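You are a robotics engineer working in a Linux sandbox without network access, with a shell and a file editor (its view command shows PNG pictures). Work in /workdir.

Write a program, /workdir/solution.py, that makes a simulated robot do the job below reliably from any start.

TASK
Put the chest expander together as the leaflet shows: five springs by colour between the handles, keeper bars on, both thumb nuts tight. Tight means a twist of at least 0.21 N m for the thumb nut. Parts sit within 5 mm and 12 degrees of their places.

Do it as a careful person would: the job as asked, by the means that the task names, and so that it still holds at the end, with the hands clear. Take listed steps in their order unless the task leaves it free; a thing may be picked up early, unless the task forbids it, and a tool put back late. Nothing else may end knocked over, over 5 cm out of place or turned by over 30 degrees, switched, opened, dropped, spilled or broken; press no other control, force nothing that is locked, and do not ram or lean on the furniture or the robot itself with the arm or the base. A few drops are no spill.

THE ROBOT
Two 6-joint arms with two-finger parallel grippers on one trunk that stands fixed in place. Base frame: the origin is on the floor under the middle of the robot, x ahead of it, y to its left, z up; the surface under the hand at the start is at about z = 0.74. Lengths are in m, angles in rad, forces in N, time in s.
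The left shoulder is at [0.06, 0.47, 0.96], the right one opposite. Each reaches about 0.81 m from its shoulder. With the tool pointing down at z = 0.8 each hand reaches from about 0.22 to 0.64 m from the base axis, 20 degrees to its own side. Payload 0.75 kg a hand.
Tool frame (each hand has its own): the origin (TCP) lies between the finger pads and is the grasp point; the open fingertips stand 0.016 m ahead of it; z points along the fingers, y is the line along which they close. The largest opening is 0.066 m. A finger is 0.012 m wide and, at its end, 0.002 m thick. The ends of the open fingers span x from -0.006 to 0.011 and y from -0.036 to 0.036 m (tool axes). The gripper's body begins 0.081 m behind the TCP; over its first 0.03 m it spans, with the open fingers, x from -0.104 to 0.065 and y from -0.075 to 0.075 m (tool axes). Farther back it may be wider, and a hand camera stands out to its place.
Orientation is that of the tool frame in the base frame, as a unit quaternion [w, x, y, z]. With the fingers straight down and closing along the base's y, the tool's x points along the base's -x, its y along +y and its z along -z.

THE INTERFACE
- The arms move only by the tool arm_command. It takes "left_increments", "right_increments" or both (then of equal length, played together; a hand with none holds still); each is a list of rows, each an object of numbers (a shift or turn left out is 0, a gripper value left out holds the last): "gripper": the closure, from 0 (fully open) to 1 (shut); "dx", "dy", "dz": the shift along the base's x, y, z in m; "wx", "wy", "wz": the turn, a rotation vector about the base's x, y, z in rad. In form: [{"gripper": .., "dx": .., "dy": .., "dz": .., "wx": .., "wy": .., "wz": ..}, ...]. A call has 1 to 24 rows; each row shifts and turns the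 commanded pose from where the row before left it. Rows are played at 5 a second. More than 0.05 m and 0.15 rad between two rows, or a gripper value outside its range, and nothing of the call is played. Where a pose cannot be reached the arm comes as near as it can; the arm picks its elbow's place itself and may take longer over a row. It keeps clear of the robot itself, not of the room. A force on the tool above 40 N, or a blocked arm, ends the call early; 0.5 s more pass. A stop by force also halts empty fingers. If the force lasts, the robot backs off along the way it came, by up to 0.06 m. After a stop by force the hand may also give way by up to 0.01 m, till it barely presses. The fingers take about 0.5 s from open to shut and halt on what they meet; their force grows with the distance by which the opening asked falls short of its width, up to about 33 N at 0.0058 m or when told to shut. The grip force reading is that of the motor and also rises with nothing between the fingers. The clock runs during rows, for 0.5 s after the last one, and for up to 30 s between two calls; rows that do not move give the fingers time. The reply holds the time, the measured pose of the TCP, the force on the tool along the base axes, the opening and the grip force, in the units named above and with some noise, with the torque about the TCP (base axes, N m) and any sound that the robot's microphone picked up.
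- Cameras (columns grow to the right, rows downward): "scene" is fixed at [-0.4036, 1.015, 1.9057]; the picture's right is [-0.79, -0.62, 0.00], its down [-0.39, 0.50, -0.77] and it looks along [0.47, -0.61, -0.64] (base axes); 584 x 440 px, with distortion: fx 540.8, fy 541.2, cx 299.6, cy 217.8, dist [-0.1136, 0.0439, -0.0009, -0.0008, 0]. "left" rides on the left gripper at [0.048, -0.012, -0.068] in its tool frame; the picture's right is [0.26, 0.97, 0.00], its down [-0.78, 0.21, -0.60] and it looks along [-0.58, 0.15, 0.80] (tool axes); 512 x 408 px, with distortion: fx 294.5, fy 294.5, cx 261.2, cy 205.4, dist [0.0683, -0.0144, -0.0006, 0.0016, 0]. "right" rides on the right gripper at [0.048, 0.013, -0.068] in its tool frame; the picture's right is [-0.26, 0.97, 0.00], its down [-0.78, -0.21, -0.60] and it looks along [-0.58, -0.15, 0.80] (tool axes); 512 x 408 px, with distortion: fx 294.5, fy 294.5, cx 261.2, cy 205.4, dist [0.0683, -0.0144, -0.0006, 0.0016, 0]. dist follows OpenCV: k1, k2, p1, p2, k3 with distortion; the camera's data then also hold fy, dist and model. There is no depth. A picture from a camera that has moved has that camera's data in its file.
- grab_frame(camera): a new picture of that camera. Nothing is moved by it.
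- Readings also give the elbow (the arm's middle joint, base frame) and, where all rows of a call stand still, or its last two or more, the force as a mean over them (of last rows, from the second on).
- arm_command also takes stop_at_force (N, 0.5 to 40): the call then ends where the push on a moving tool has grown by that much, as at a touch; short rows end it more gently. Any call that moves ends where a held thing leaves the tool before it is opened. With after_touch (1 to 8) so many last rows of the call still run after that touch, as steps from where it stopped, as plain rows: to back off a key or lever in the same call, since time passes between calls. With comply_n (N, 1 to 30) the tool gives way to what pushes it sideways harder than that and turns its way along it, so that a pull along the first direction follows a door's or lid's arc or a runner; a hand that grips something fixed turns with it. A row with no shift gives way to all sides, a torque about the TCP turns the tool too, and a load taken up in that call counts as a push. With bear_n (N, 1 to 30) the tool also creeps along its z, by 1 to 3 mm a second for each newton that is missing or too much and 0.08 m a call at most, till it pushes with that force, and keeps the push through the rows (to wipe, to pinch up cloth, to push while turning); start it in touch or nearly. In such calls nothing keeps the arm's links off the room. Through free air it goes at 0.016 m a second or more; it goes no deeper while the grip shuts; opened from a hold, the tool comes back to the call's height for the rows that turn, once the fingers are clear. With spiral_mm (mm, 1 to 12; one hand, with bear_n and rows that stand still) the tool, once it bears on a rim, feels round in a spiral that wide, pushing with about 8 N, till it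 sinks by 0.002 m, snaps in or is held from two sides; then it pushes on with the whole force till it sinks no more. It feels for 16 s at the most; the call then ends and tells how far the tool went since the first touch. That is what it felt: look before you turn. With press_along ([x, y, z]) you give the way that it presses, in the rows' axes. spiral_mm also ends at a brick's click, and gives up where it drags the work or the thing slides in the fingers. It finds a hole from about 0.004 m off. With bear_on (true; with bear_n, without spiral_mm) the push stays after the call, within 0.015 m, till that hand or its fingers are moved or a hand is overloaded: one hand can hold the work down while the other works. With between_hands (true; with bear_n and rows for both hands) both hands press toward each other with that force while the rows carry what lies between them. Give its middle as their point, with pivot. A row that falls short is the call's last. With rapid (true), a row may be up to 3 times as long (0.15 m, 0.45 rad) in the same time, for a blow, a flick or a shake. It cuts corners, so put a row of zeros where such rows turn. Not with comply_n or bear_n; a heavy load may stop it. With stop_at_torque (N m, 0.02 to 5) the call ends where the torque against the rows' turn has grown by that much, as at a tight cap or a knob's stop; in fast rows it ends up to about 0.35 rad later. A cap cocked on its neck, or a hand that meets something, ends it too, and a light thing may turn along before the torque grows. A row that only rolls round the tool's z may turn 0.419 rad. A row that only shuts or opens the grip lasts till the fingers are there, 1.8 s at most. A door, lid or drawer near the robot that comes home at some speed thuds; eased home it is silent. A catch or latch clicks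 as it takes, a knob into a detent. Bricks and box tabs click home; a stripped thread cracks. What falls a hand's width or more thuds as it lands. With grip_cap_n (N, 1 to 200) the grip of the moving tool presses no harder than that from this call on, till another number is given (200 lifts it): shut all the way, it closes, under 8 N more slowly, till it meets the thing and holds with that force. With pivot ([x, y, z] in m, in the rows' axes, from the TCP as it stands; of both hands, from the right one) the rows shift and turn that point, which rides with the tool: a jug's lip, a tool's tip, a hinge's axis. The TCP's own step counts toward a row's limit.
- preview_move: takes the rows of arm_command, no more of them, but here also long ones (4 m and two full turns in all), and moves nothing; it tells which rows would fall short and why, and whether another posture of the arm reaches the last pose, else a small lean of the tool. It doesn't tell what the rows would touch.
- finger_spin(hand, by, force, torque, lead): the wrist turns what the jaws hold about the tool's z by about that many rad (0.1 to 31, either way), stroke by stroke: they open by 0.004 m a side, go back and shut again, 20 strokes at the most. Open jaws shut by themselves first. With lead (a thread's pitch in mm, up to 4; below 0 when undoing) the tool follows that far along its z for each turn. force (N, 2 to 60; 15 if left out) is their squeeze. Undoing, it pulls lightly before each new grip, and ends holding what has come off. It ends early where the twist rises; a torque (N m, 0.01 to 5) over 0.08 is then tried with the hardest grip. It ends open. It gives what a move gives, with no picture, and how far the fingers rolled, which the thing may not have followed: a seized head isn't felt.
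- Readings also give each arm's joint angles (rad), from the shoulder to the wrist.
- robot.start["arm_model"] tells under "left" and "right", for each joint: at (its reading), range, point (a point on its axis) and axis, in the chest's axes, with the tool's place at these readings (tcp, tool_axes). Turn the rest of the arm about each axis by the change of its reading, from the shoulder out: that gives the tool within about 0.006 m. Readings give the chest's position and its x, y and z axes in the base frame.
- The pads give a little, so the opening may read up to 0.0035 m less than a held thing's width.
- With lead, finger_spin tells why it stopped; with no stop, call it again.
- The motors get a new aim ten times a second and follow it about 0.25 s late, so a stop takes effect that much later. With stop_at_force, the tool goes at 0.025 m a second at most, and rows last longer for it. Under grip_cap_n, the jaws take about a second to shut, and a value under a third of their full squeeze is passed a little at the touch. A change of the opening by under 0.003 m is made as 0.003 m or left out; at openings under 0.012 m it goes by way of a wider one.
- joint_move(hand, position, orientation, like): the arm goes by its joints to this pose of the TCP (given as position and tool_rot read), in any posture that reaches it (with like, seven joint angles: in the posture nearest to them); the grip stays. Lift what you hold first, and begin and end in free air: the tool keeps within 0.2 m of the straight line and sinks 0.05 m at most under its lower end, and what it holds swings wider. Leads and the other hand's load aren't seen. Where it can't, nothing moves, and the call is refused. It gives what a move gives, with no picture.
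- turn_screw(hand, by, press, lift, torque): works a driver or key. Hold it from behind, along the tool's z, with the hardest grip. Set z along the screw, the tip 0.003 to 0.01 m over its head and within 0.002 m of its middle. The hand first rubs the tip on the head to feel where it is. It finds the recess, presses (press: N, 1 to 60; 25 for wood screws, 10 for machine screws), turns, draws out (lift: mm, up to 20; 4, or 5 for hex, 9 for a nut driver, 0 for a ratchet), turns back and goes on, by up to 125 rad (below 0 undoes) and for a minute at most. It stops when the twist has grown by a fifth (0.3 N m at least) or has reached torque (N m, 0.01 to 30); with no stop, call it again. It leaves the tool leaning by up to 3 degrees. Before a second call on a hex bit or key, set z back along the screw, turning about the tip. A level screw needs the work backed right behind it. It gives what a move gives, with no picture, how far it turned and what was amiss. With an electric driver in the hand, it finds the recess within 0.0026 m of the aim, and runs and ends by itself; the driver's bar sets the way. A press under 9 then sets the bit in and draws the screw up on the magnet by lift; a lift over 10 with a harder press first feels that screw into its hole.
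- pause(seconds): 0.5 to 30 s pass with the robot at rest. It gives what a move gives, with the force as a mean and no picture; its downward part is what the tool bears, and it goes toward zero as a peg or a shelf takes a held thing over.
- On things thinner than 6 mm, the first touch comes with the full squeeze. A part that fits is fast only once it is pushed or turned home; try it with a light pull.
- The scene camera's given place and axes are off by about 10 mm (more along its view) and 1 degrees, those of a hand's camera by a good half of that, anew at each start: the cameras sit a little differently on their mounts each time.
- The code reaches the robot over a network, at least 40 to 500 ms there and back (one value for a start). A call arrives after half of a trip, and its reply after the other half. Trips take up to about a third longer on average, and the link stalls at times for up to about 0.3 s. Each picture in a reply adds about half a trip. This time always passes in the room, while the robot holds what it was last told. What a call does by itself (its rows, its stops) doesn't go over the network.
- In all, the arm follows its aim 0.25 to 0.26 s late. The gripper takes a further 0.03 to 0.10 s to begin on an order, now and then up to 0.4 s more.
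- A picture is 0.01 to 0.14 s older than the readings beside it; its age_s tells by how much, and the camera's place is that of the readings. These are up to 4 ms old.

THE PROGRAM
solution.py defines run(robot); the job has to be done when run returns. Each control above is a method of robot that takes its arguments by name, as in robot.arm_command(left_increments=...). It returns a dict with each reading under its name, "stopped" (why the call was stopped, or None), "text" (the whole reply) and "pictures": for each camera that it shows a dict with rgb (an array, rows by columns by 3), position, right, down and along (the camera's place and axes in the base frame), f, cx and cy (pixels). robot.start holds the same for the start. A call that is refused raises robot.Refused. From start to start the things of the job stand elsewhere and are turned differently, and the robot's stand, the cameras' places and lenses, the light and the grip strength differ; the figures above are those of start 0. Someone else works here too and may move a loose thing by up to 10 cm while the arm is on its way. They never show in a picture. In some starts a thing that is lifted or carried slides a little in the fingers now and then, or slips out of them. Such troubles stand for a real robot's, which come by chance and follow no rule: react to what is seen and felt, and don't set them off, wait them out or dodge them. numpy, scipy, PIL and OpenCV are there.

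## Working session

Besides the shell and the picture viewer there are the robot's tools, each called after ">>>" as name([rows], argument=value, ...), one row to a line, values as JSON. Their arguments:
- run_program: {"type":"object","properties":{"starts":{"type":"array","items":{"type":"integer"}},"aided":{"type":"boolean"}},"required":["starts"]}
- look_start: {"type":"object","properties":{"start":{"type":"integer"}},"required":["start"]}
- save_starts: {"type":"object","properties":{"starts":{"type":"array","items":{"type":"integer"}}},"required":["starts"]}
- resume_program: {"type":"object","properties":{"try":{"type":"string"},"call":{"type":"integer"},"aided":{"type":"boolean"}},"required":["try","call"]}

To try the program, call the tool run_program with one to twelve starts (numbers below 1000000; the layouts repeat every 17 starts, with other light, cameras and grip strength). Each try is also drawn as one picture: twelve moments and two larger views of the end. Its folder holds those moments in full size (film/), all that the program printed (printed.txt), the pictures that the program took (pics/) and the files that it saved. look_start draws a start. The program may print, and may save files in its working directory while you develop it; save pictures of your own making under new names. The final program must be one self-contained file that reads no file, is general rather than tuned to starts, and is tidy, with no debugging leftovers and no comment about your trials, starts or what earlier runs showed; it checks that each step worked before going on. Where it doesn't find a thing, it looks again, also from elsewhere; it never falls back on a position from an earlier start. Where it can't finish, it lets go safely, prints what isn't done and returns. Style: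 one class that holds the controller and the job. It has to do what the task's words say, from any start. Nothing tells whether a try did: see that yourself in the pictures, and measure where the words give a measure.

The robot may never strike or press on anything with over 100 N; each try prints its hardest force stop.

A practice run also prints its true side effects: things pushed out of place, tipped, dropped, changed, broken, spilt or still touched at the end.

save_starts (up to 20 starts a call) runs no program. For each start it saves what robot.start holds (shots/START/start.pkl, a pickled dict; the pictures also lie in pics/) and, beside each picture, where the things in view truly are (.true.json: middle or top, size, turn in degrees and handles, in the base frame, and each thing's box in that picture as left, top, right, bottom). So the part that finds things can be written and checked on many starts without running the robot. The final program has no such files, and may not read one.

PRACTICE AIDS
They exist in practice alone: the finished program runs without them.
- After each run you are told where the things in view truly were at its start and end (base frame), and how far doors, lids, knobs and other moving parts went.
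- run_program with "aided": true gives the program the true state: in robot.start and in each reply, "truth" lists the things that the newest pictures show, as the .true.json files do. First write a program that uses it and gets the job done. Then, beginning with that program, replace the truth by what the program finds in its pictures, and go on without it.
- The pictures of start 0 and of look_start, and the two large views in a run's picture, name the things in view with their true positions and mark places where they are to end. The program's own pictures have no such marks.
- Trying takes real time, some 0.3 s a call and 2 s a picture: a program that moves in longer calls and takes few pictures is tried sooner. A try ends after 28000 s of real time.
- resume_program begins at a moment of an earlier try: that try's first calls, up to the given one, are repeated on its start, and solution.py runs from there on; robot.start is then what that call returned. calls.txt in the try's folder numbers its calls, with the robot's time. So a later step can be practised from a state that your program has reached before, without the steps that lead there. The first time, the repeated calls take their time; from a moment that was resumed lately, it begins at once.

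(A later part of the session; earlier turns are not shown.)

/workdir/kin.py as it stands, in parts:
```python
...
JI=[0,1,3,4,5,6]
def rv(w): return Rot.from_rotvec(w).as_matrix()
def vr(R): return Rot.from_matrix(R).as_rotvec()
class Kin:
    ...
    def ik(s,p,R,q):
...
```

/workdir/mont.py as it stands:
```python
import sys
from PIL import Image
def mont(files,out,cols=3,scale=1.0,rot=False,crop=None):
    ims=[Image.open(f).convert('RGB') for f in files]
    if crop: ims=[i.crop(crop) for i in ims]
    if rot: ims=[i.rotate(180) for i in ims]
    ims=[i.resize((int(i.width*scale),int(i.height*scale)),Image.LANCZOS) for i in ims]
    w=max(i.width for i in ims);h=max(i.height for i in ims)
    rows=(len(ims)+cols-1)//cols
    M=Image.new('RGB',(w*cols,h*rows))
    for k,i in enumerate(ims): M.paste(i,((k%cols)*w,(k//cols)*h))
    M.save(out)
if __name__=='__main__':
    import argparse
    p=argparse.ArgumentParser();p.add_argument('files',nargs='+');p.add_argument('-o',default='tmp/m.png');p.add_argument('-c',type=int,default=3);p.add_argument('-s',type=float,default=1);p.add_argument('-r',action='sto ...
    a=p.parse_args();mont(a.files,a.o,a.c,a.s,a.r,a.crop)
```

```bash
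cd /workdir; cat > devlib.py <<'E'
import numpy as np, time, json, pickle
from scipy.spatial.transform import Rotation as Rot
E
tail -n +3 kin.py >> devlib.py; cat >> devlib.py <<'E'
def q2R(q): return Rot.from_quat([q[1],q[2],q[3],q[0]]).as_matrix()
DOWN=np.diag([-1.,1,-1])
def Rz(a): return rv([0,0,a])
def Ry(a): return rv([0,a,0])
def Rx(a): return rv([a,0,0])
D=np.radians
class Dev:
    def __init__(s,robot):
        s.r=robot; s.last=robot.start; s.log=[]; s.start=robot.start
        s.k={h:Kin(robot.start,h) for h in('left','right')}
        s.cmd={h:s.pose(h) for h in('left','right')}
        s.qc={h:s.q(h) for h in('left','right')}
    def q(s,h): return np.array(s.last[h+'_joint angles'])[JI]
    def pose(s,h): return np.array(s.last[h+'_position']),q2R(s.last[h+'_tool_rot'])
    def move(s,h,p=None,R=None,g=None,step=0.04,astep=0.14,hold=0,quiet=False,**kw):
        p0,R0=s.cmd[h]
        p=p0 if p is None else np.array(p,float); R=R0 if R is None else R
        d=p-p0; w=vr(R@R0.T)
        n=max(1,int(np.ceil(max(np.linalg.norm(d)/step,np.linalg.norm(w)/astep))))
        q=s.qc[h]
        for i in range(1,n+1):
            q,ok=s.k[h].ik(p0+d*i/n,rv(w*i/n)@R0,q)
            if not ok or q[2]<0.15: print('UNREACHABLE',h,p,q.round(2)); return None
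        row=dict(zip(('dx','dy','dz','wx','wy','wz'),map(float,np.r_[d,w]/n)))
        if g is not None: row['gripper']=g
        rows=[dict(row) for _ in range(n)]+[{'dx':0.0} for _ in range(hold)]
        for i in range(0,len(rows),24):
            s.last=s.r.arm_command(**{h+'_increments':rows[i:i+24]},**kw)
            if s.last['stopped']: print('STOP',s.last['stopped']); break
        s.cmd[h]=(p,R); s.qc[h]=q
        pm,Rm=s.pose(h)
        s.log.append(dict(kind='move',h=h,p=p,R=R,qc=q,r={k:v for k,v in s.last.items() if k not in('pictures',)}))
        if not quiet: print(h,'cmd',p.round(4),'err mm',((pm-p)*1e3).round(1),'dq mrad',((s.q(h)-q)*1e3).round(0),'F',s.last[h+'_contact_force'],'w',s.last[h+'_grip_width'],s.last[h+'_gripper_force'],'t',s.last['clock'])
        return s.last
    def grab(s,c,tag=''):
        r=s.r.grab_frame(camera=c)
        s.log.append(dict(kind='pic',c=c,tag=tag,pic=r['pictures'][c],truth=r.get('truth'),r={k:v for k,v in s.last.items() if k not in('pictures',)}))
        return r['pictures'][c]
    def look(s,h,target,dist,R,pix=(261,130),tag='',**kw):
        sg=1 if h=='left' else -1
        Rc=np.array([[0.256*sg,0.967,0],[-0.776,0.206*sg,-0.597],[-0.577,0.153*sg,0.802]]).T
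        ray=Rc@np.array([(pix[0]-261)/294.5,(pix[1]-205)/294.5,1]); ray/=np.linalg.norm(ray)
        p=np.array(target)-R@(ray*dist+np.array([0.048,-0.0125*sg,-0.0686]))
        if p[2]<0.80: print('LOW',p); return
        if s.move(h,p,R,**kw) is not None: s.grab(h,tag)
    def save(s): pickle.dump(dict(start=s.start,log=s.log),open('log.pkl','wb'))
E
cat devlib.py > solution.py; cat >> solution.py <<'E'
def run(robot):
    d=Dev(robot)
    d.move('left',[0.35,0.3,1.0],DOWN)
    for p in ([0.52,-0.12,0.95],[0.56,-0.13,0.90],[0.57,-0.14,0.96]):
        d.move('right',p,Rz(D(15))@Ry(D(-40))@DOWN,g=1.0,hold=2); d.grab('right','leaf')
    for g in (0,0.3,0.55,0.7,0.82,1):
        d.move('right',g=g,hold=3); d.grab('right','finger')
    d.move('right',[0.4,-0.3,0.95],DOWN)
    for t,yaw in (([0.355,-0.41,0.76],0),([0.355,-0.41,0.76],60),([0.355,-0.41,0.76],-60),([0.47,-0.42,0.76],90),([0.59,-0.44,0.76],90)):
        d.look('right',t,0.13,Rz(D(yaw))@DOWN,tag='spring')
    d.look('right',[0.47,-0.42,0.76],0.3,Rz(D(90))@DOWN,tag='spring')
    d.move('right',[0.3,-0.4,1.0],DOWN)
    d.move('left',g=1.0,hold=3)
    A=[0.496,0.03,0.755]; B=[0.446,0.29,0.763]
    for yaw,pitch,dist in ((-90,-15,0.16),(-60,-15,0.16),(-30,-15,0.16),(-45,-35,0.16),(-80,-45,0.18),(-45,-20,0.28)):
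        d.look('left',A,dist,Rz(D(yaw))@Ry(D(pitch))@DOWN,tag='A')
    d.move('left',[0.42,0.25,0.9],DOWN)
    for yaw,pitch,dist in ((0,0,0.13),(-90,0,0.13),(-90,20,0.14),(-45,0,0.2),(0,20,0.25),(45,0,0.15),(90,0,0.13),(90,-45,0.17),(90,20,0.25)):
        d.look('left',B,dist,Rz(D(yaw))@Ry(D(pitch))@DOWN,tag='B')
    for yaw,pitch,dist in ((90,0,0.13),(0,0,0.13),(0,15,0.15)):
        d.look('left',[0.56,0.274,0.757],dist,Rz(D(yaw))@Ry(D(pitch))@DOWN,tag='K')
    for yaw,pitch,dist in ((0,10,0.12),(0,-30,0.14)):
        d.look('left',[0.475,0.368,0.76],dist,Rz(D(yaw))@Ry(D(pitch))@DOWN,tag='N')
    d.move('left',[0.45,0.2,0.85],DOWN)
    for ax in range(3):
        for sgn in (1,-1):
            for i in range(8):
                p=d.cmd['left'][0].copy(); p[ax]+=sgn*0.002; d.move('left',p)
    d.save()
E
```

```text
(no output)
```

>>> run_program(starts=[0])

```text
start 0: the program ran to its end; ended at 186 s after 124 calls; force stops 0; side effects: none; picture: runs/003_start0/film.png
truly, at the start (base frame, m): expander handle middle [0.5, 0.074, 0.756], turned -95.0 degrees; expander handle middle [0.44, 0.247, 0.764], turned 82.0 degrees; yellow expander spring middle [0.476, -0.382, 0.759], turned -8.0 degrees; blue expander spring middle [0.482, -0.341, 0.759], turned -8.0 degrees; red expander spring middle [0.458, -0.507, 0.759], turned -8.0 degrees; blue expander spring middle [0.464, -0.465, 0.759], turned -8.0 degrees; yellow expander spring middle [0.47, -0.424, 0.759], turned -8.0 degrees; keeper bar middle [0.548, 0.274, 0.752], turned -4.0 degrees; keeper bar middle [0.603, 0.271, 0.752], turned -4.0 degrees; thumb nut middle [0.394, 0.358, 0.755], turned -94.0 degrees; thumb nut middle [0.475, 0.368, 0.755], turned -136.0 degrees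; expander parts board middle [0.488, 0.279, 0.744], turned -94.0 degrees; expander spring board middle [0.47, -0.424, 0.749], turned -98.0 degrees
truly, at the end (base frame, m): expander handle middle [0.5, 0.074, 0.756], turned -95.0 degrees; expander handle middle [0.44, 0.247, 0.764], turned 82.0 degrees; yellow expander spring middle [0.476, -0.382, 0.759], turned -8.0 degrees; blue expander spring middle [0.482, -0.341, 0.759], turned -8.0 degrees; red expander spring middle [0.458, -0.507, 0.759], turned -8.0 degrees; blue expander spring middle [0.464, -0.465, 0.759], turned -8.0 degrees; yellow expander spring middle [0.47, -0.424, 0.759], turned -8.0 degrees; keeper bar middle [0.548, 0.274, 0.752], turned -4.0 degrees; keeper bar middle [0.603, 0.271, 0.752], turned -4.0 degrees; thumb nut middle [0.394, 0.358, 0.755], turned -94.0 degrees; thumb nut middle [0.475, 0.368, 0.755], turned -136.0 degrees; expander parts board middle [0.488, 0.279, 0.744], turned -94.0 degrees; expander spring board middle [0.47, -0.424, 0.749], turned -98.0 degrees; expander leaflet middle [0.772, -0.053, 0.873], turned -90.0 degrees; washing basket middle [0.81, 0.427, 0.785], turned 180.0 degrees; white t-shirt middle [0.822, 0.42, 0.781], its own corners (two of the hem, then the upper outer ends) [[0.826, 0.5, 0.745], [0.845, 0.42, 0.745], [0.721, 0.403, 0.745], [0.893, 0.478, 0.747]], the middle of its top edge [0.762, 0.335, 0.746], 16% lying open
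 26.0 t 162.0
left cmd [0.45  0.204 0.85 ] err mm [-4.1  4.8 -1.5] dq mrad [ -5. -16.  34.   5. -18.  -9.] F [-7.9, 6.8, -0.6] w 0.0 26.1 t 163.3
left cmd [0.45  0.202 0.85 ] err mm [-3.4  4.9 -0.7] dq mrad [ -7. -18.  33.   5. -18. -11.] F [-7.9, 6.5, 1.2] w 0.0 25.8 t 164.6
left cmd [0.45 0.2  0.85] err mm [-3.7  4.8  0. ] dq mrad [ -6. -17.  32.   5. -17.  -9.] F [-9.8, 7.7, -0.5] w 0.0 25.8 t 165.9
left cmd [0.45  0.2   0.852] err mm [-4.2  4.8 -1.9] dq mrad [ -5. -14.  33.   5. -19.  -9.] F [-8.3, 5.4, -0.2] w 0.0 25.5 t 167.1
left cmd [0.45  0.2   0.854] err mm [-4.7  5.3 -3.6] dq mrad [ -5. -11.  35.   5. -19.  -9.] F [-6.1, 4.9, -1.6] w 0.0 26.1 t 168.3
left cmd [0.45  0.2   0.856] err mm [-4.6  4.9 -4.6] dq mrad [ -5.  -8.  33.   5. -18.  -9.] F [-6.2, 4.5, -2.3] w 0.0 26.2 t 169.6
left cmd [0.45  0.2   0.858] err mm [-4.9  5.  -6.2] dq mrad [ -5.  -5.  32.   5. -16.  -9.] F [-3.5, 3.3, -3.3] w 0.0 26.0 t 170.8
left cmd [0.45 0.2  0.86] err mm [-5.   4.8 -6.9] dq mrad [ -5.  -3.  30.   5. -16.  -7.] F [-3.3, 4.0, -3.7] w 0.0 25.8 t 172.1
left cmd [0.45  0.2   0.862] err mm [-4.6  4.5 -6.8] dq mrad [ -5.   0.  26.   7. -12.  -7.] F [-3.3, 4.1, -4.0] w 0.0 25.5 t 173.3
left cmd [0.45  0.2   0.864] err mm [-5.   4.7 -8.5] dq mrad [ -5.   1.  28.   7. -15.  -7.] F [-2.2, 1.8, -4.4] w 0.0 25.4 t 174.6
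left cmd [0.45  0.2   0.866] err mm [ -5.3   4.9 -10.4] dq mrad [ -5.   4.  31.   7. -17.  -7.] F [-1.1, 0.8, -4.6] w 0.0 26.0 t 175.8
left cmd [0.45  0.2   0.864] err mm [-4.9  4.6 -8.1] dq mrad [ -5.   1.  26.   7. -13.  -7.] F [1.3, -0.2, -2.7] w 0.0 25.9 t 177.1
left cmd [0.45  0.2   0.862] err mm [-4.2  4.  -5.5] dq mrad [-5. -2. 24.  7. -9. -7.] F [-1.6, 1.2, -2.3] w 0.0 25.6 t 178.3
left cmd [0.45 0.2  0.86] err mm [-3.1  3.2 -3.6] dq mrad [ -5.  -5.  21.   7. -11.  -7.] F [5.3, -3.1, 0.2] w 0.0 25.6 t 179.6
left cmd [0.45  0.2   0.858] err mm [-2.3  2.6 -1.6] dq mrad [ -3.  -7.  19.   7. -11.  -7.] F [4.2, -3.0, -0.4] w 0.0 25.7 t 180.8
left cmd [0.45  0.2   0.856] err mm [-1.4  2.1  0.2] dq mrad [ -3. -10.  17.   7. -13.  -7.] F [3.8, -2.6, 1.3] w 0.0 25.6 t 182.0
left cmd [0.45  0.2   0.854] err mm [-0.9  1.7  1.8] dq mrad [ -3. -13.  17.   7. -13.  -7.] F [3.5, -2.0, 2.8] w 0.0 25.8 t 183.2
left cmd [0.45  0.2   0.852] err mm [-0.7  1.3  3.7] dq mrad [ -3. -16.  15.   7. -10.  -7.] F [1.4, 0.0, 2.5] w 0.0 25.6 t 184.5
left cmd [0.45 0.2  0.85] err mm [-1.1  1.5  4.3] dq mrad [ -3. -19.  18.   7. -12.  -7.] F [2.2, -1.3, 4.0] w 0.0 25.7 t 185.7
```

```bash
cd /workdir; ls runs/003_start0 runs/003_start0/pics | grep -v json | tr '\n' ' '; cut -c1-140 runs/003_start0/printed.txt | head -76; P=runs/003_start0/pics; python3 mont.py $(ls $P/*right.png | sed -n 2,5p) -c 2 -s 1.7 -r -o tmp/a.png
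```

```text
runs/003_start0: calls.txt film film.png log.pkl pics printed.txt solution.py  runs/003_start0/pics: 000_left.png 000_right.png 000_scene.png 003_right.png 006_right.png 008_right.png 011_right.png 014_right.png 016_right.png 019_right.png 021_right.png 024_right.png 028_right.png 030_right.png 033_right.png 036_right.png 038_right.png 041_right.png 046_left.png 049_left.png 051_left.png 054_left.png 056_left.png 059_left.png 062_left.png 065_left.png 068_left.png 070_left.png 073_left.png 075_left.png 078_left.png 080_left.png 083_left.png 085_left.png 088_left.png 090_left.png 092_left.png 095_left.png left cmd [0.35 0.3  1.  ] err mm [-0.1 -1.5  4.2] dq mrad [  1.   1. -14.   7.  15.  -2.] F [7.2, -4.9, 2.3] w 0.066 0.0 t 1.8
right cmd [ 0.52 -0.12  0.95] err mm [-4.7 -2.  -2.2] dq mrad [  0. -13.  24.  14. -10. -18.] F [-5.0, -4.7, 1.0] w 0.0 25.3 t 4.5
right cmd [ 0.56 -0.13  0.9 ] err mm [-6.9 -4.4 -4.8] dq mrad [ -2. -15.  38.  12. -16.  -4.] F [-8.7, -7.7, 1.0] w 0.0 25.9 t 7.2
right cmd [ 0.57 -0.14  0.96] err mm [ -5.7  -0.9 -19.1] dq mrad [  1.  15.  28.  14. -14. -10.] F [-0.5, 0.6, -5.8] w 0.0 25.7 t 9.9
right cmd [ 0.57 -0.14  0.96] err mm [ -5.9  -0.9 -17.4] dq mrad [ -1.  13.  25.  24.  -8. -17.] F [-1.9, -0.5, -5.1] w 0.0656 0.1 t 12.9
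right cmd [ 0.57 -0.14  0.96] err mm [ -4.   -0.7 -15.2] dq mrad [ -1.  11.  25.  12. -15. -15.] F [6.6, 5.1, -1.9] w 0.0464 0.1 t 15.7
right cmd [ 0.57 -0.14  0.96] err mm [ -3.9  -0.8 -14.7] dq mrad [ -1.  10.  25.  12. -15. -15.] F [7.6, 5.8, -2.1] w 0.0296 0.0 t 18.5
right cmd [ 0.57 -0.14  0.96] err mm [ -3.7  -0.8 -14.1] dq mrad [ -1.  10.  25.  12. -17. -15.] F [7.3, 6.3, -1.4] w 0.0196 0.1 t 21.4
right cmd [ 0.57 -0.14  0.96] err mm [ -4.7  -1.4 -14.5] dq mrad [ -1.   8.  25.  19. -12. -17.] F [1.6, 1.9, -2.1] w 0.0116 0.0 t 24.1
right cmd [ 0.57 -0.14  0.96] err mm [ -4.4  -1.2 -13.7] dq mrad [ -2.   8.  25.  19. -12. -17.] F [1.9, 2.0, -3.1] w 0.0 26.0 t 27.0
right cmd [ 0.4  -0.3   0.95] err mm [-0.7 -1.  -2.9] dq mrad [-5.  1.  9.  7. -8. -6.] F [8.0, 4.6, -0.5] w 0.0 25.9 t 30.1
right cmd [ 0.3552 -0.4098  0.8116] err mm [-1.3 -0.1  8.5] dq mrad [ -7. -30.   5.  21.  18. -24.] F [0.0, 1.4, 2.9] w 0.0 25.7 t 32.1
right cmd [ 0.3549 -0.4097  0.8116] err mm [-4.8 -0.2  3.6] dq mrad [-10. -11.   0.  31.  32. -26.] F [-5.4, 0.0, 1.0] w 0.0 25.1 t 35.7
right cmd [ 0.3552 -0.4101  0.8116] err mm [-2.9 -1.2  1.5] dq mrad [ -1. -12.  12.  -3.  -1.   1.] F [4.3, -0.1, -4.3] w 0.0 25.4 t 40.5
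right cmd [ 0.4698 -0.4198  0.8116] err mm [-6.2  1.4  0.8] dq mrad [-2.  3. -9. 20. 44. -3.] F [-8.6, -0.6, 2.1] w 0.0 25.1 t 46.2
right cmd [ 0.5898 -0.4398  0.8116] err mm [-9.1  3.  -3. ] dq mrad [ 1.  6.  3. 15. 37.  4.] F [-11.9, 0.4, 1.5] w 0.0 26.1 t 48.8
right cmd [ 0.4533 -0.4823  0.9688] err mm [-1.1  3.4 -4.2] dq mrad [  3.  25. -21.  13.  38.   5.] F [9.6, 1.5, 1.0] w 0.0 25.8 t 51.9
right cmd [ 0.3 -0.4  1. ] err mm [-0.2 -0.4  3.4] dq mrad [-15.  -4.  -8.  16.  12. -18.] F [6.4, 0.6, 2.2] w 0.0 26.0 t 56.1
left cmd [0.35 0.3  1.  ] err mm [-1.4 -0.1  4.4] dq mrad [ -3. -10.  -4.   9.   8.  -5.] F [4.5, -2.9, 1.5] w 0.0 25.9 t 58.7
left cmd [0.4929 0.061  0.8289] err mm [-2.3  6.9 -2.5] dq mrad [-13.   5.  -4.  17.  37.  -2.] F [-13.9, 11.0, -0.1] w 0.0 26.0 t 62.2
left cmd [0.4778 0.0553 0.8289] err mm [ -2.2   4.9 -14.3] dq mrad [-12.  29.  -6.  32.  19. -30.] F [13.7, -11.4, -3.5] w 0.0 25.5 t 65.1
left cmd [0.4676 0.0428 0.8289] err mm [ -4.    6.7 -14.3] dq mrad [-10.   8.  31.  26. -17. -23.] F [2.1, -1.1, -4.7] w 0.0 25.8 t 67.9
left cmd [0.4553 0.0663 0.8138] err mm [ -6.3   2.7 -11.5] dq mrad [  -4.   14.   11.  102.    2. -110.] F [7.3, -10.0, -5.2] w 0.0 25.6 t 7
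left cmd [0.4768 0.1099 0.8113] err mm [-5.5  2.6 -1.2] dq mrad [ -7.  -0.   3. -20.  33.  24.] F [-7.9, 3.3, 3.7] w 0.0 25.7 t 73.3
left cmd [0.403  0.1021 0.9151] err mm [ -4.9   3.5 -13.2] dq mrad [ -7.  12.  23.  33.  -9. -29.] F [0.3, 0.3, -5.6] w 0.0 26.2 t 76.3
left cmd [0.42 0.25 0.9 ] err mm [-3.5 -0.5 -2.8] dq mrad [  2.  -5.  17.   9. -13. -15.] F [4.4, -2.9, -1.1] w 0.0 26.3 t 79.5
left cmd [0.4462 0.2898 0.8146] err mm [-0.8 -2.   5.5] dq mrad [ -0. -18.   7.  16.  -2. -11.] F [2.0, -1.4, 2.7] w 0.0 26.1 t 81.2
left cmd [0.4458 0.2898 0.8146] err mm [-6.2  0.6  1.9] dq mrad [ -6.  -1.  -4.  27.  41. -14.] F [-8.7, 3.2, 0.9] w 0.0 26.0 t 85.5
left cmd [0.4449 0.2725 0.8214] err mm [-4.5  3.1  1.9] dq mrad [-12.  -6.   0.  35.  23. -30.] F [-8.1, 6.5, 1.6] w 0.0 25.8 t 88.0
left cmd [0.423  0.3031 0.8794] err mm [-3.4 -1.4 -2.7] dq mrad [ -3.   9.  -6.  24.  19. -31.] F [10.0, -5.5, -1.8] w 0.0 25.1 t 91.2
left cmd [0.4603 0.2781 0.9308] err mm [-4.5 -0.9  1.2] dq mrad [  3. -14.  22.   9.  -9. -10.] F [-12.4, 4.7, -2.8] w 0.0 25.4 t 94.4
left cmd [0.4424 0.2834 0.8331] err mm [-2.2  2.5 -4. ] dq mrad [-2.  3. 12. -4. -8. -2.] F [9.6, -4.5, -3.1] w 0.0 25.8 t 97.7
left cmd [0.4462 0.2902 0.8146] err mm [-2.  -2.   5.8] dq mrad [ 16. -17.   6. -29.   6.  27.] F [1.7, -0.5, 3.8] w 0.0 25.3 t 100.7
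left cmd [0.4501 0.2171 0.8154] err mm [-4.4  3.2 -0.1] dq mrad [  5. -10.  31. -10.  -2.  -5.] F [-11.2, 10.9, 2.9] w 0.0 25.8 t 103.8
left cmd [0.4579 0.3043 0.9308] err mm [-1.5  1.8 -3.9] dq mrad [ 13.   5.   0. -40.   1.  34.] F [11.0, -3.1, -0.8] w 0.0 25.5 t 107.4
left cmd [0.5602 0.2742 0.8086] err mm [-7.6  2.7 -2.3] dq mrad [  6. -18.  43. -17. -14.  14.] F [-13.1, 5.0, 0.8] w 0.0 25.5 t 110.2
left cmd [0.5602 0.2738 0.8086] err mm [-7.6 -0.9 -3. ] dq mrad [  1. -15.  40.  16. -18.  -8.] F [-12.2, 4.1, 1.0] w 0.0 25.7 t 114.5
left cmd [0.5712 0.2719 0.8266] err mm [-5.4 -0.8 -2.3] dq mrad [  1. -49. 105.  11. -58.  -5.] F [-20.5, 7.4, 1.1] w 0.0 25.3 t 116.8
left cmd [0.4862 0.3688 0.8011] err mm [-4.7 -1.2 -5.2] dq mrad [ -3.   6.  13.  20.  -8. -12.] F [10.5, -1.6, -4.3] w 0.0 26.1 t 119.5
left cmd [0.4415 0.3669 0.811 ] err mm [-2.8  1.9 -1.4] dq mrad [-12.  -4.  11.  27. -20. -34.] F [8.6, -1.2, -3.9] w 0.0 25.7 t 122.8
left cmd [0.45 0.2  0.85] err mm [-4.9  5.6 -2.9] dq mrad [ -5. -21.  50.   3. -35.  -7.] F [-9.0, 5.8, 0.3] w 0.0 25.8 t 125.9
left cmd [0.452 0.2   0.85 ] err mm [-5.3  4.2 -1.8] dq mrad [ -3. -19.  41.   5. -24.  -5.] F [-9.3, 7.2, 0.6] w 0.0 25.9 t 127.1
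left cmd [0.454 0.2   0.85 ] err mm [-5.7  3.1 -1. ] dq mrad [ -1. -19.  38.   5. -21.  -3.] F [-9.6, 5.6, 0.9] w 0.0 25.5 t 128.4
left cmd [0.456 0.2   0.85 ] err mm [-5.9  2.1 -0.4] dq mrad [  2. -19.  37.   5. -20.  -2.] F [-9.9, 5.1, 1.0] w 0.0 25.4 t 129.6
left cmd [0.458 0.2   0.85 ] err mm [-7.3  1.6 -0.7] dq mrad [  4. -22.  42.   5. -22.  -3.] F [-11.0, 6.5, 0.8] w 0.0 26.1 t 130.8
left cmd [0.46 0.2  0.85] err mm [-7.   1.4 -1.4] dq mrad [  5. -19.  41.   5. -22.  -3.] F [-10.5, 5.9, 1.1] w 0.0 25.9 t 132.1
left cmd [0.462 0.2   0.85 ] err mm [-6.5  0.7 -0.9] dq mrad [  4. -18.  36.   5. -19.  -2.] F [-10.0, 6.5, 1.0] w 0.0 25.1 t 133.3
left cmd [0.464 0.2   0.85 ] err mm [-6.6  1.  -0.4] dq mrad [  4. -18.  36.   5. -20.  -2.] F [-11.6, 5.9, 0.4] w 0.0 26.2 t 134.6
left cmd [0.466 0.2   0.85 ] err mm [-6.8  1.1 -0.6] dq mrad [  3. -20.  39.   5. -20.  -3.] F [-11.0, 6.0, 1.3] w 0.0 25.7 t 135.9
left cmd [0.464 0.2   0.85 ] err mm [-4.5  1.  -0.8] dq mrad [  1. -13.  27.   5. -15.  -5.] F [-4.3, 1.8, 1.1] w 0.0 26.1 t 137.1
left cmd [0.462 0.2   0.85 ] err mm [-2.4  1.2 -1.7] dq mrad [ -1.  -8.  20.   5. -16.  -7.] F [5.8, -3.5, 1.3] w 0.0 26.2 t 138.3
left cmd [0.46 0.2  0.85] err mm [-1.7  2.  -3.3] dq mrad [ -4.  -3.  18.   5. -15. -10.] F [8.4, -4.7, 0.2] w 0.0 25.8 t 139.6
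left cmd [0.458 0.2   0.85 ] err mm [-1.1  3.  -4.9] dq mrad [ -6.   2.  16.   5. -13. -10.] F [9.3, -4.9, -1.5] w 0.0 25.9 t 140.9
left cmd [0.456 0.2   0.85 ] err mm [-1.1  4.1 -7.5] dq mrad [ -8.   7.  16.   5. -14. -11.] F [11.3, -5.9, -2.4] w 0.0 25.5 t 142.1
left cmd [0.454 0.2   0.85 ] err mm [-1.6  4.4 -8.6] dq mrad [ -8.   8.  17.   5. -16. -10.] F [11.9, -6.3, -2.7] w 0.0 25.5 t 143.4
left cmd [0.452 0.2   0.85 ] err mm [-1.4  3.5 -7.6] dq mrad [ -6.   9.  13.   5. -12. -10.] F [11.7, -6.7, -3.4] w 0.0 25.8 t 144.6
left cmd [0.45 0.2  0.85] err mm [-1.8  3.3 -7.6] dq mrad [ -5.   7.  15.   5. -14.  -9.] F [11.4, -6.9, -3.5] w 0.0 26.1 t 145.9
left cmd [0.45  0.202 0.85 ] err mm [-3.1  2.1 -7.6] dq mrad [ -2.   7.  16.   5. -13.  -6.] F [11.1, -7.9, -3.5] w 0.0 25.6 t 147.2
left cmd [0.45  0.204 0.85 ] err mm [-3.9  0.9 -7.2] dq mrad [  2.   5.  19.   5. -13.  -2.] F [9.8, -7.6, -2.5] w 0.0 25.7 t 148.4
left cmd [0.45  0.206 0.85 ] err mm [-5.1 -0.5 -6.9] dq mrad [  5.   5.  18.   5. -13.  -1.] F [10.9, -7.7, -2.4] w 0.0 25.8 t 149.6
left cmd [0.45  0.208 0.85 ] err mm [-4.8 -1.4 -7.4] dq mrad [  6.   6.  15.   5. -13.  -0.] F [10.1, -7.4, -3.5] w 0.0 25.7 t 150.9
left cmd [0.45 0.21 0.85] err mm [-5.5 -0.8 -7.6] dq mrad [  5.   4.  20.   5. -17.  -1.] F [10.5, -8.1, -2.8] w 0.0 25.7 t 152.1
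left cmd [0.45  0.212 0.85 ] err mm [-4.9 -1.3 -6.9] dq mrad [  8.   6.  16.   5. -15.  -0.] F [10.2, -7.3, -3.3] w 0.0 26.0 t 153.3
left cmd [0.45  0.214 0.85 ] err mm [-4.3 -0.5 -6.8] dq mrad [  4.   6.  17.   5. -15.  -2.] F [11.0, -7.5, -2.6] w 0.0 26.1 t 154.6
left cmd [0.45  0.216 0.85 ] err mm [-5.  -0.8 -7.2] dq mrad [  6.   5.  19.   5. -14.  -0.] F [10.3, -8.7, -3.5] w 0.0 25.7 t 155.8
left cmd [0.45  0.214 0.85 ] err mm [-5.1  1.4 -7.2] dq mrad [  2.   2.  24.   5. -19.  -4.] F [5.6, -4.7, -2.1] w 0.0 25.4 t 157.0
left cmd [0.45  0.212 0.85 ] err mm [-5.3  3.5 -7. ] dq mrad [ -1.  -1.  30.   5. -19.  -7.] F [-2.2, 1.4, -2.7] w 0.0 25.6 t 158.2
left cmd [0.45 0.21 0.85] err mm [-4.8  5.1 -5.8] dq mrad [ -5.  -6.  32.   5. -18. -11.] F [-5.5, 4.4, -2.7] w 0.0 25.4 t 159.4
left cmd [0.45  0.208 0.85 ] err mm [-5.   6.1 -5.1] dq mrad [ -6.  -9.  36.   5. -19.  -9.] F [-3.9, 3.5, -1.7] w 0.0 26.0 t 160.7
left cmd [0.45  0.206 0.85 ] err mm [-4.2  6.1 -3.1] dq mrad [ -7. -12.  34.   5. -16. -11.] F [-6.1, 5.4, -1.4] w 0.0 26.0 t 162.0
left cmd [0.45  0.204 0.85 ] err mm [-4.1  4.8 -1.5] dq mrad [ -5. -16.  34.   5. -18.  -9.] F [-7.9, 6.8, -0.6] w 0.0 26.1 t 163.3
left cmd [0.45  0.202 0.85 ] err mm [-3.4  4.9 -0.7] dq mrad [ -7. -18.  33.   5. -18. -11.] F [-7.9, 6.5, 1.2] w 0.0 25.8 t 164.6
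left cmd [0.45 0.2  0.85] err mm [-3.7  4.8  0. ] dq mrad [ -6. -17.  32.   5. -17.  -9.] F [-9.8, 7.7, -0.5] w 0.0 25.8 t 165.9
left cmd [0.45  0.2   0.852] err mm [-4.2  4.8 -1.9] dq mrad [ -5. -14.  33.   5. -19.  -9.] F [-8.3, 5.4, -0.2] w 0.0 25.5 t 167.1
left cmd [0.45  0.2   0.854] err mm [-4.7  5.3 -3.6] dq mrad [ -5. -11.  35.   5. -19.  -9.] F [-6.1, 4.9, -1.6] w 0.0 26.1 t 168.3
left cmd [0.45  0.2   0.856] err mm [-4.6  4.9 -4.6] dq mrad [ -5.  -8.  33.   5. -18.  -9.] F [-6.2, 4.5, -2.3] w 0.0 26.2 t 169.6
```

View /workdir/tmp/a.png

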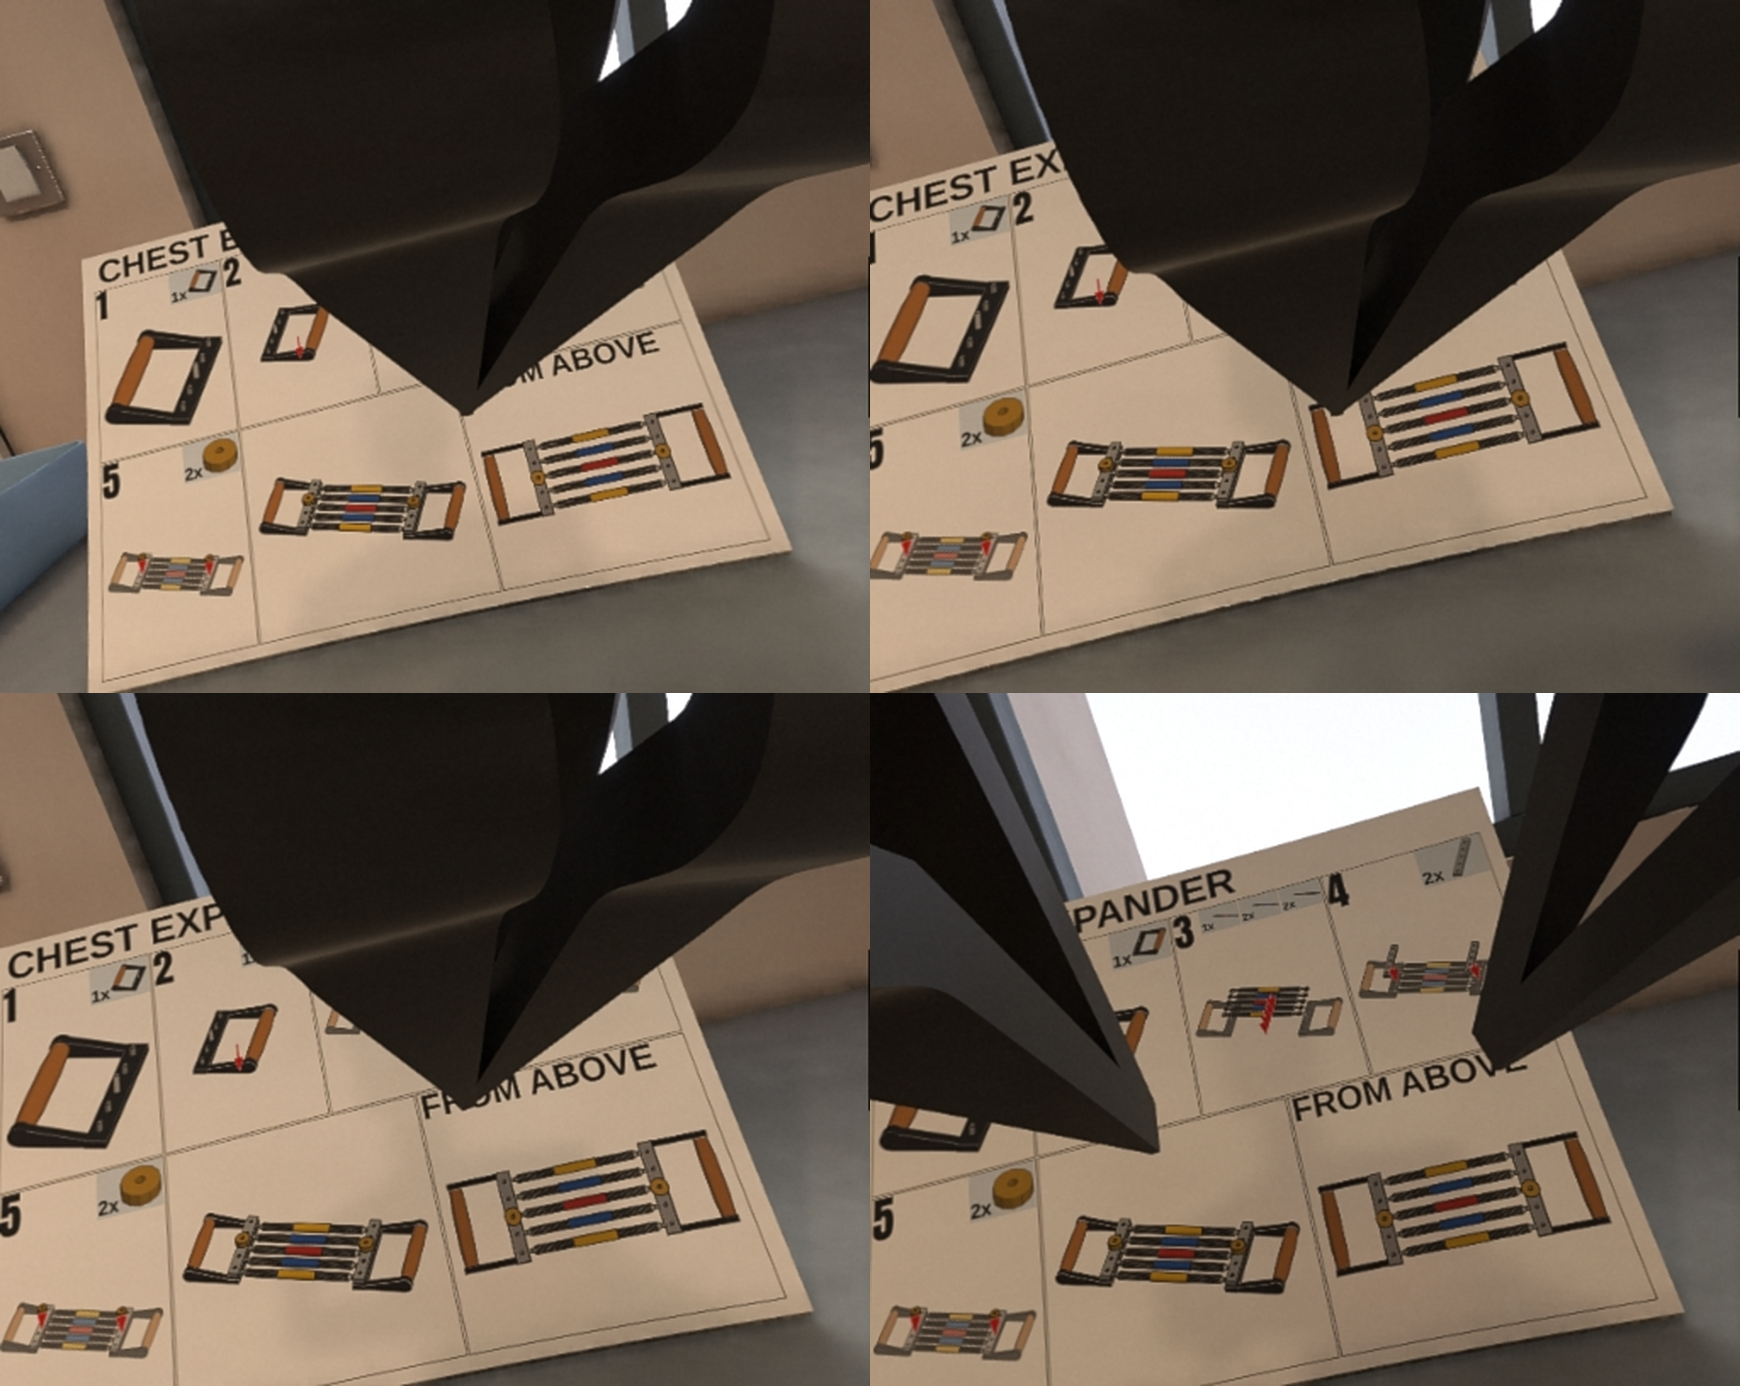

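```bash
cd /workdir; P=runs/003_start0/pics; python3 mont.py $P/0{14,16,19,21,28,30,33,36,38,41}_right.png $P/0{46,49}_left.png -c 4 -s 0.95 -o tmp/a.png;  python3 mont.py $P/0{51,54,56,59,62,65,68,70,73,75,78,80,83,85,88,90}_left.png -c 4 -s 0.95 -o tmp/b.png
```

```text
(no output)
```

View /workdir/tmp/a.png

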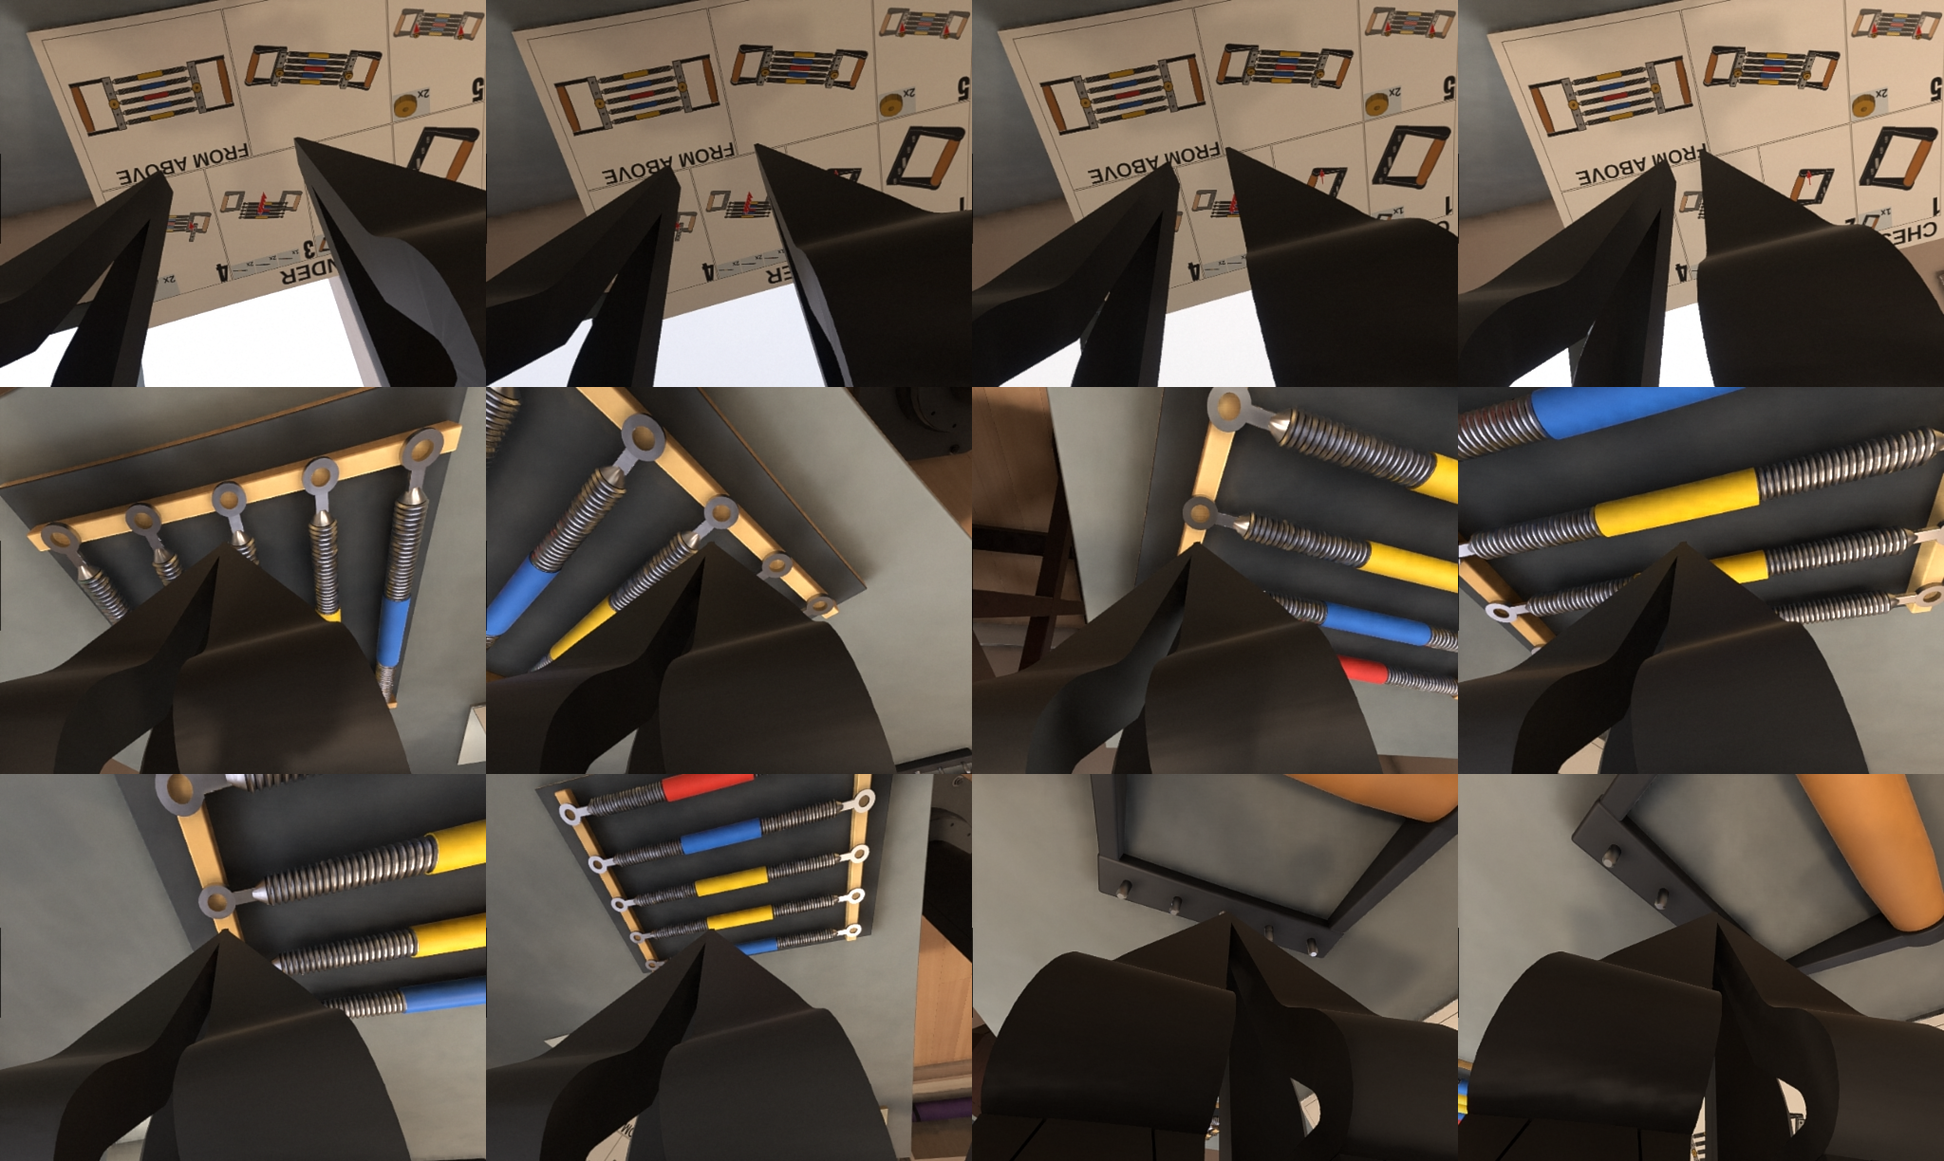

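View /workdir/tmp/b.png

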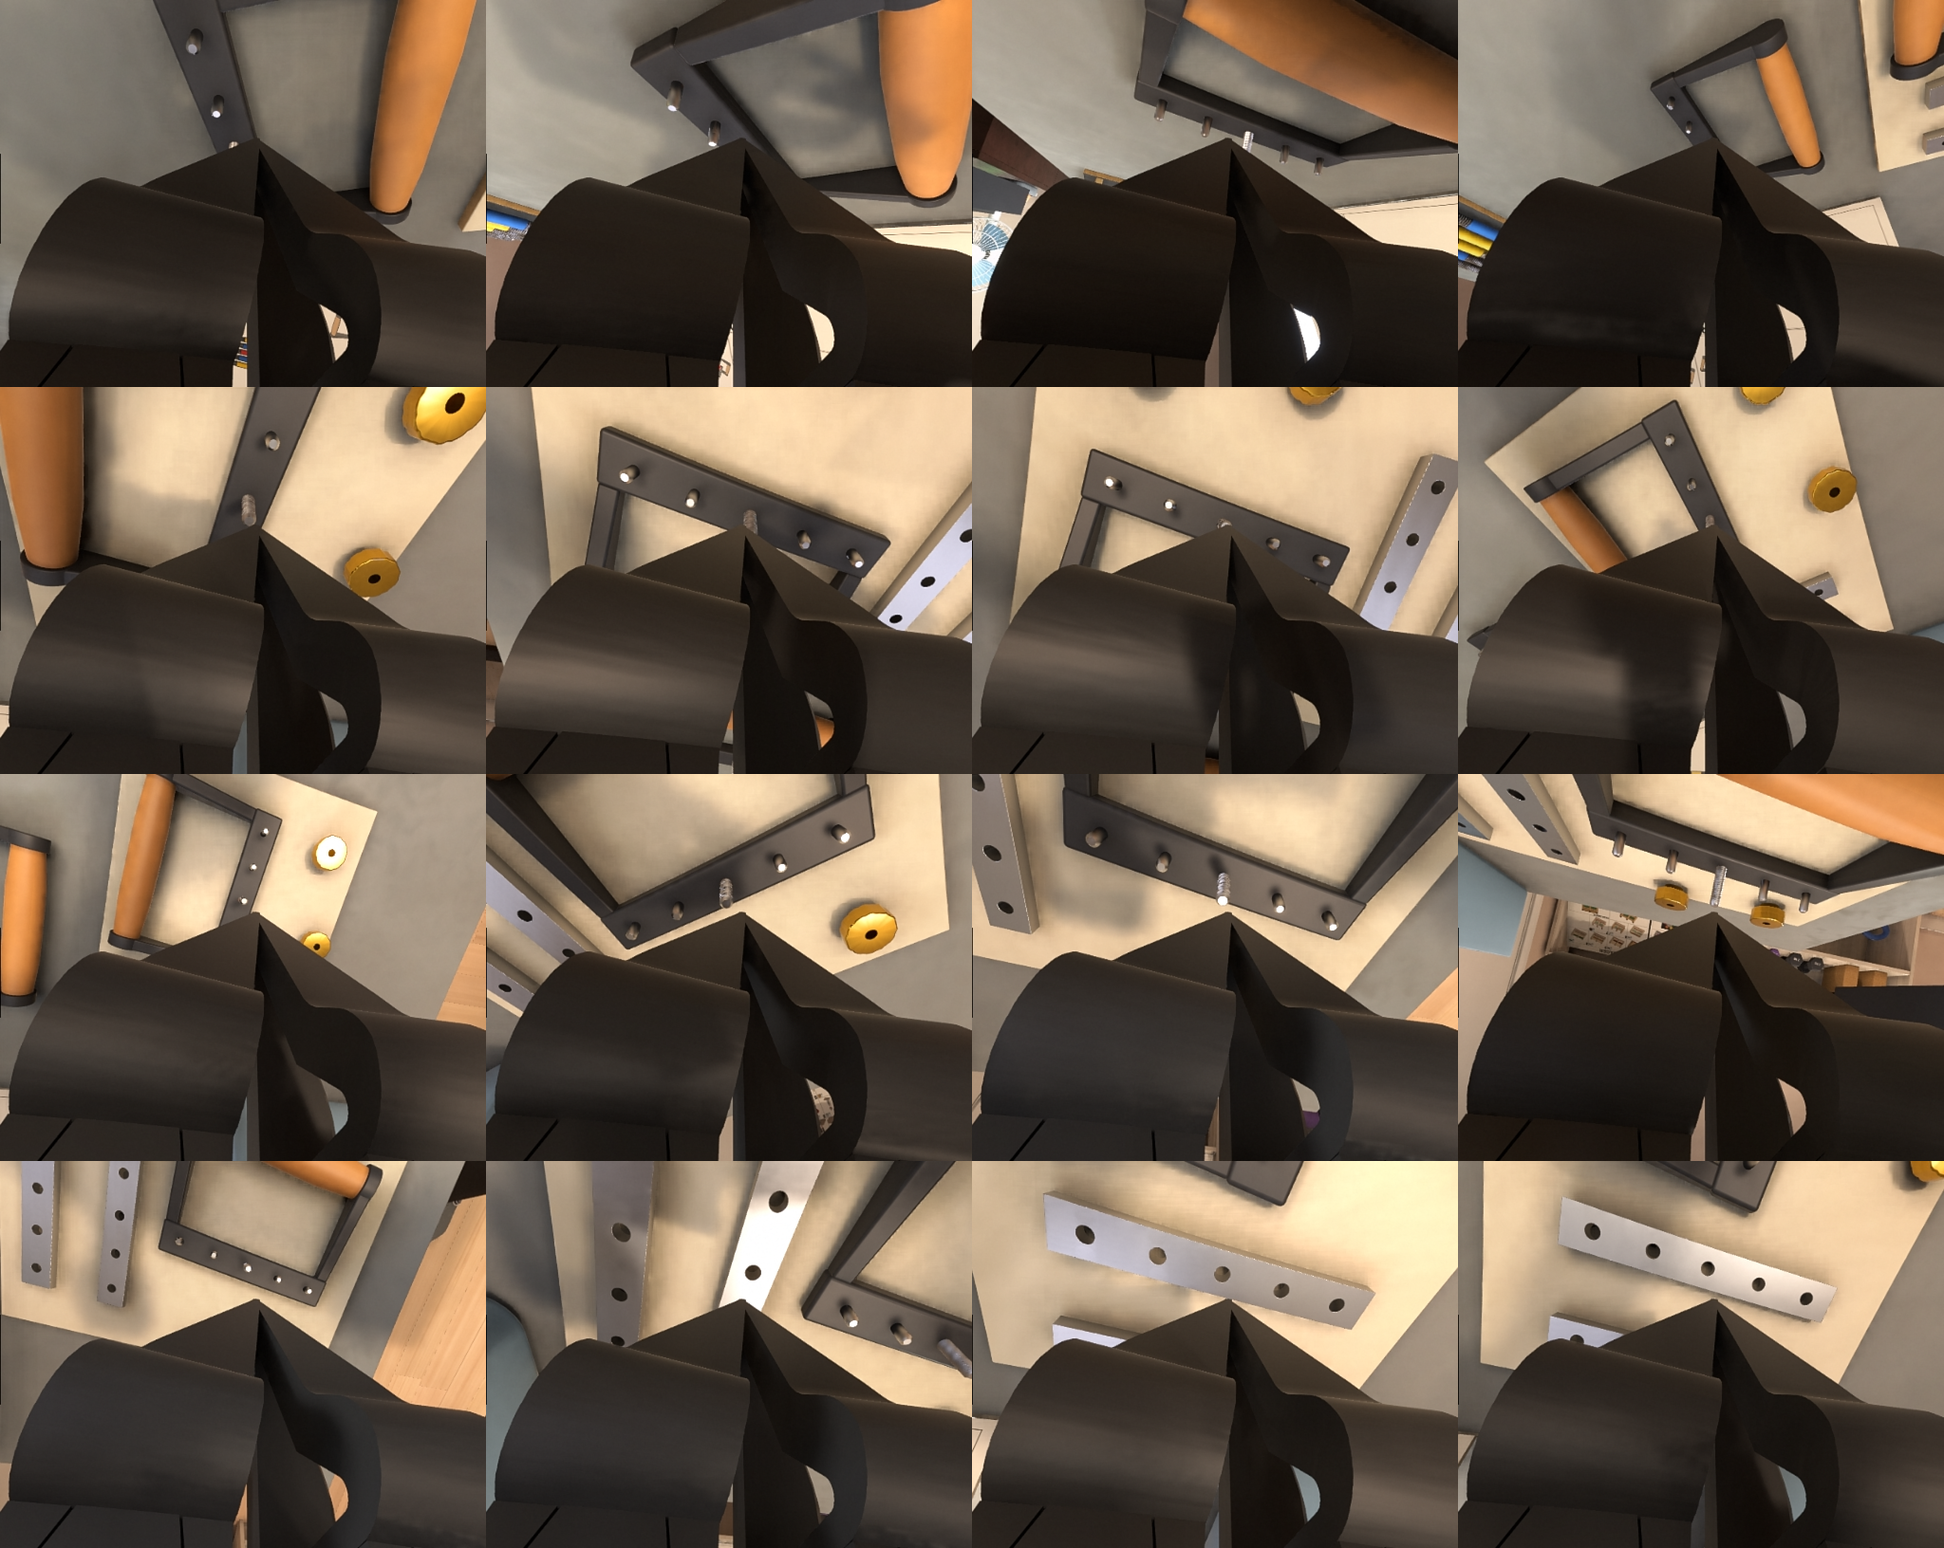

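```bash
cd /workdir; P=runs/003_start0/pics; python3 mont.py $P/0{75,78,62}_left.png $P/0{92,95}_left.png $P/038_right.png -c 2 -s 2.5 --crop 70 0 450 200 -o tmp/a.png
```

```text
(no output)
```

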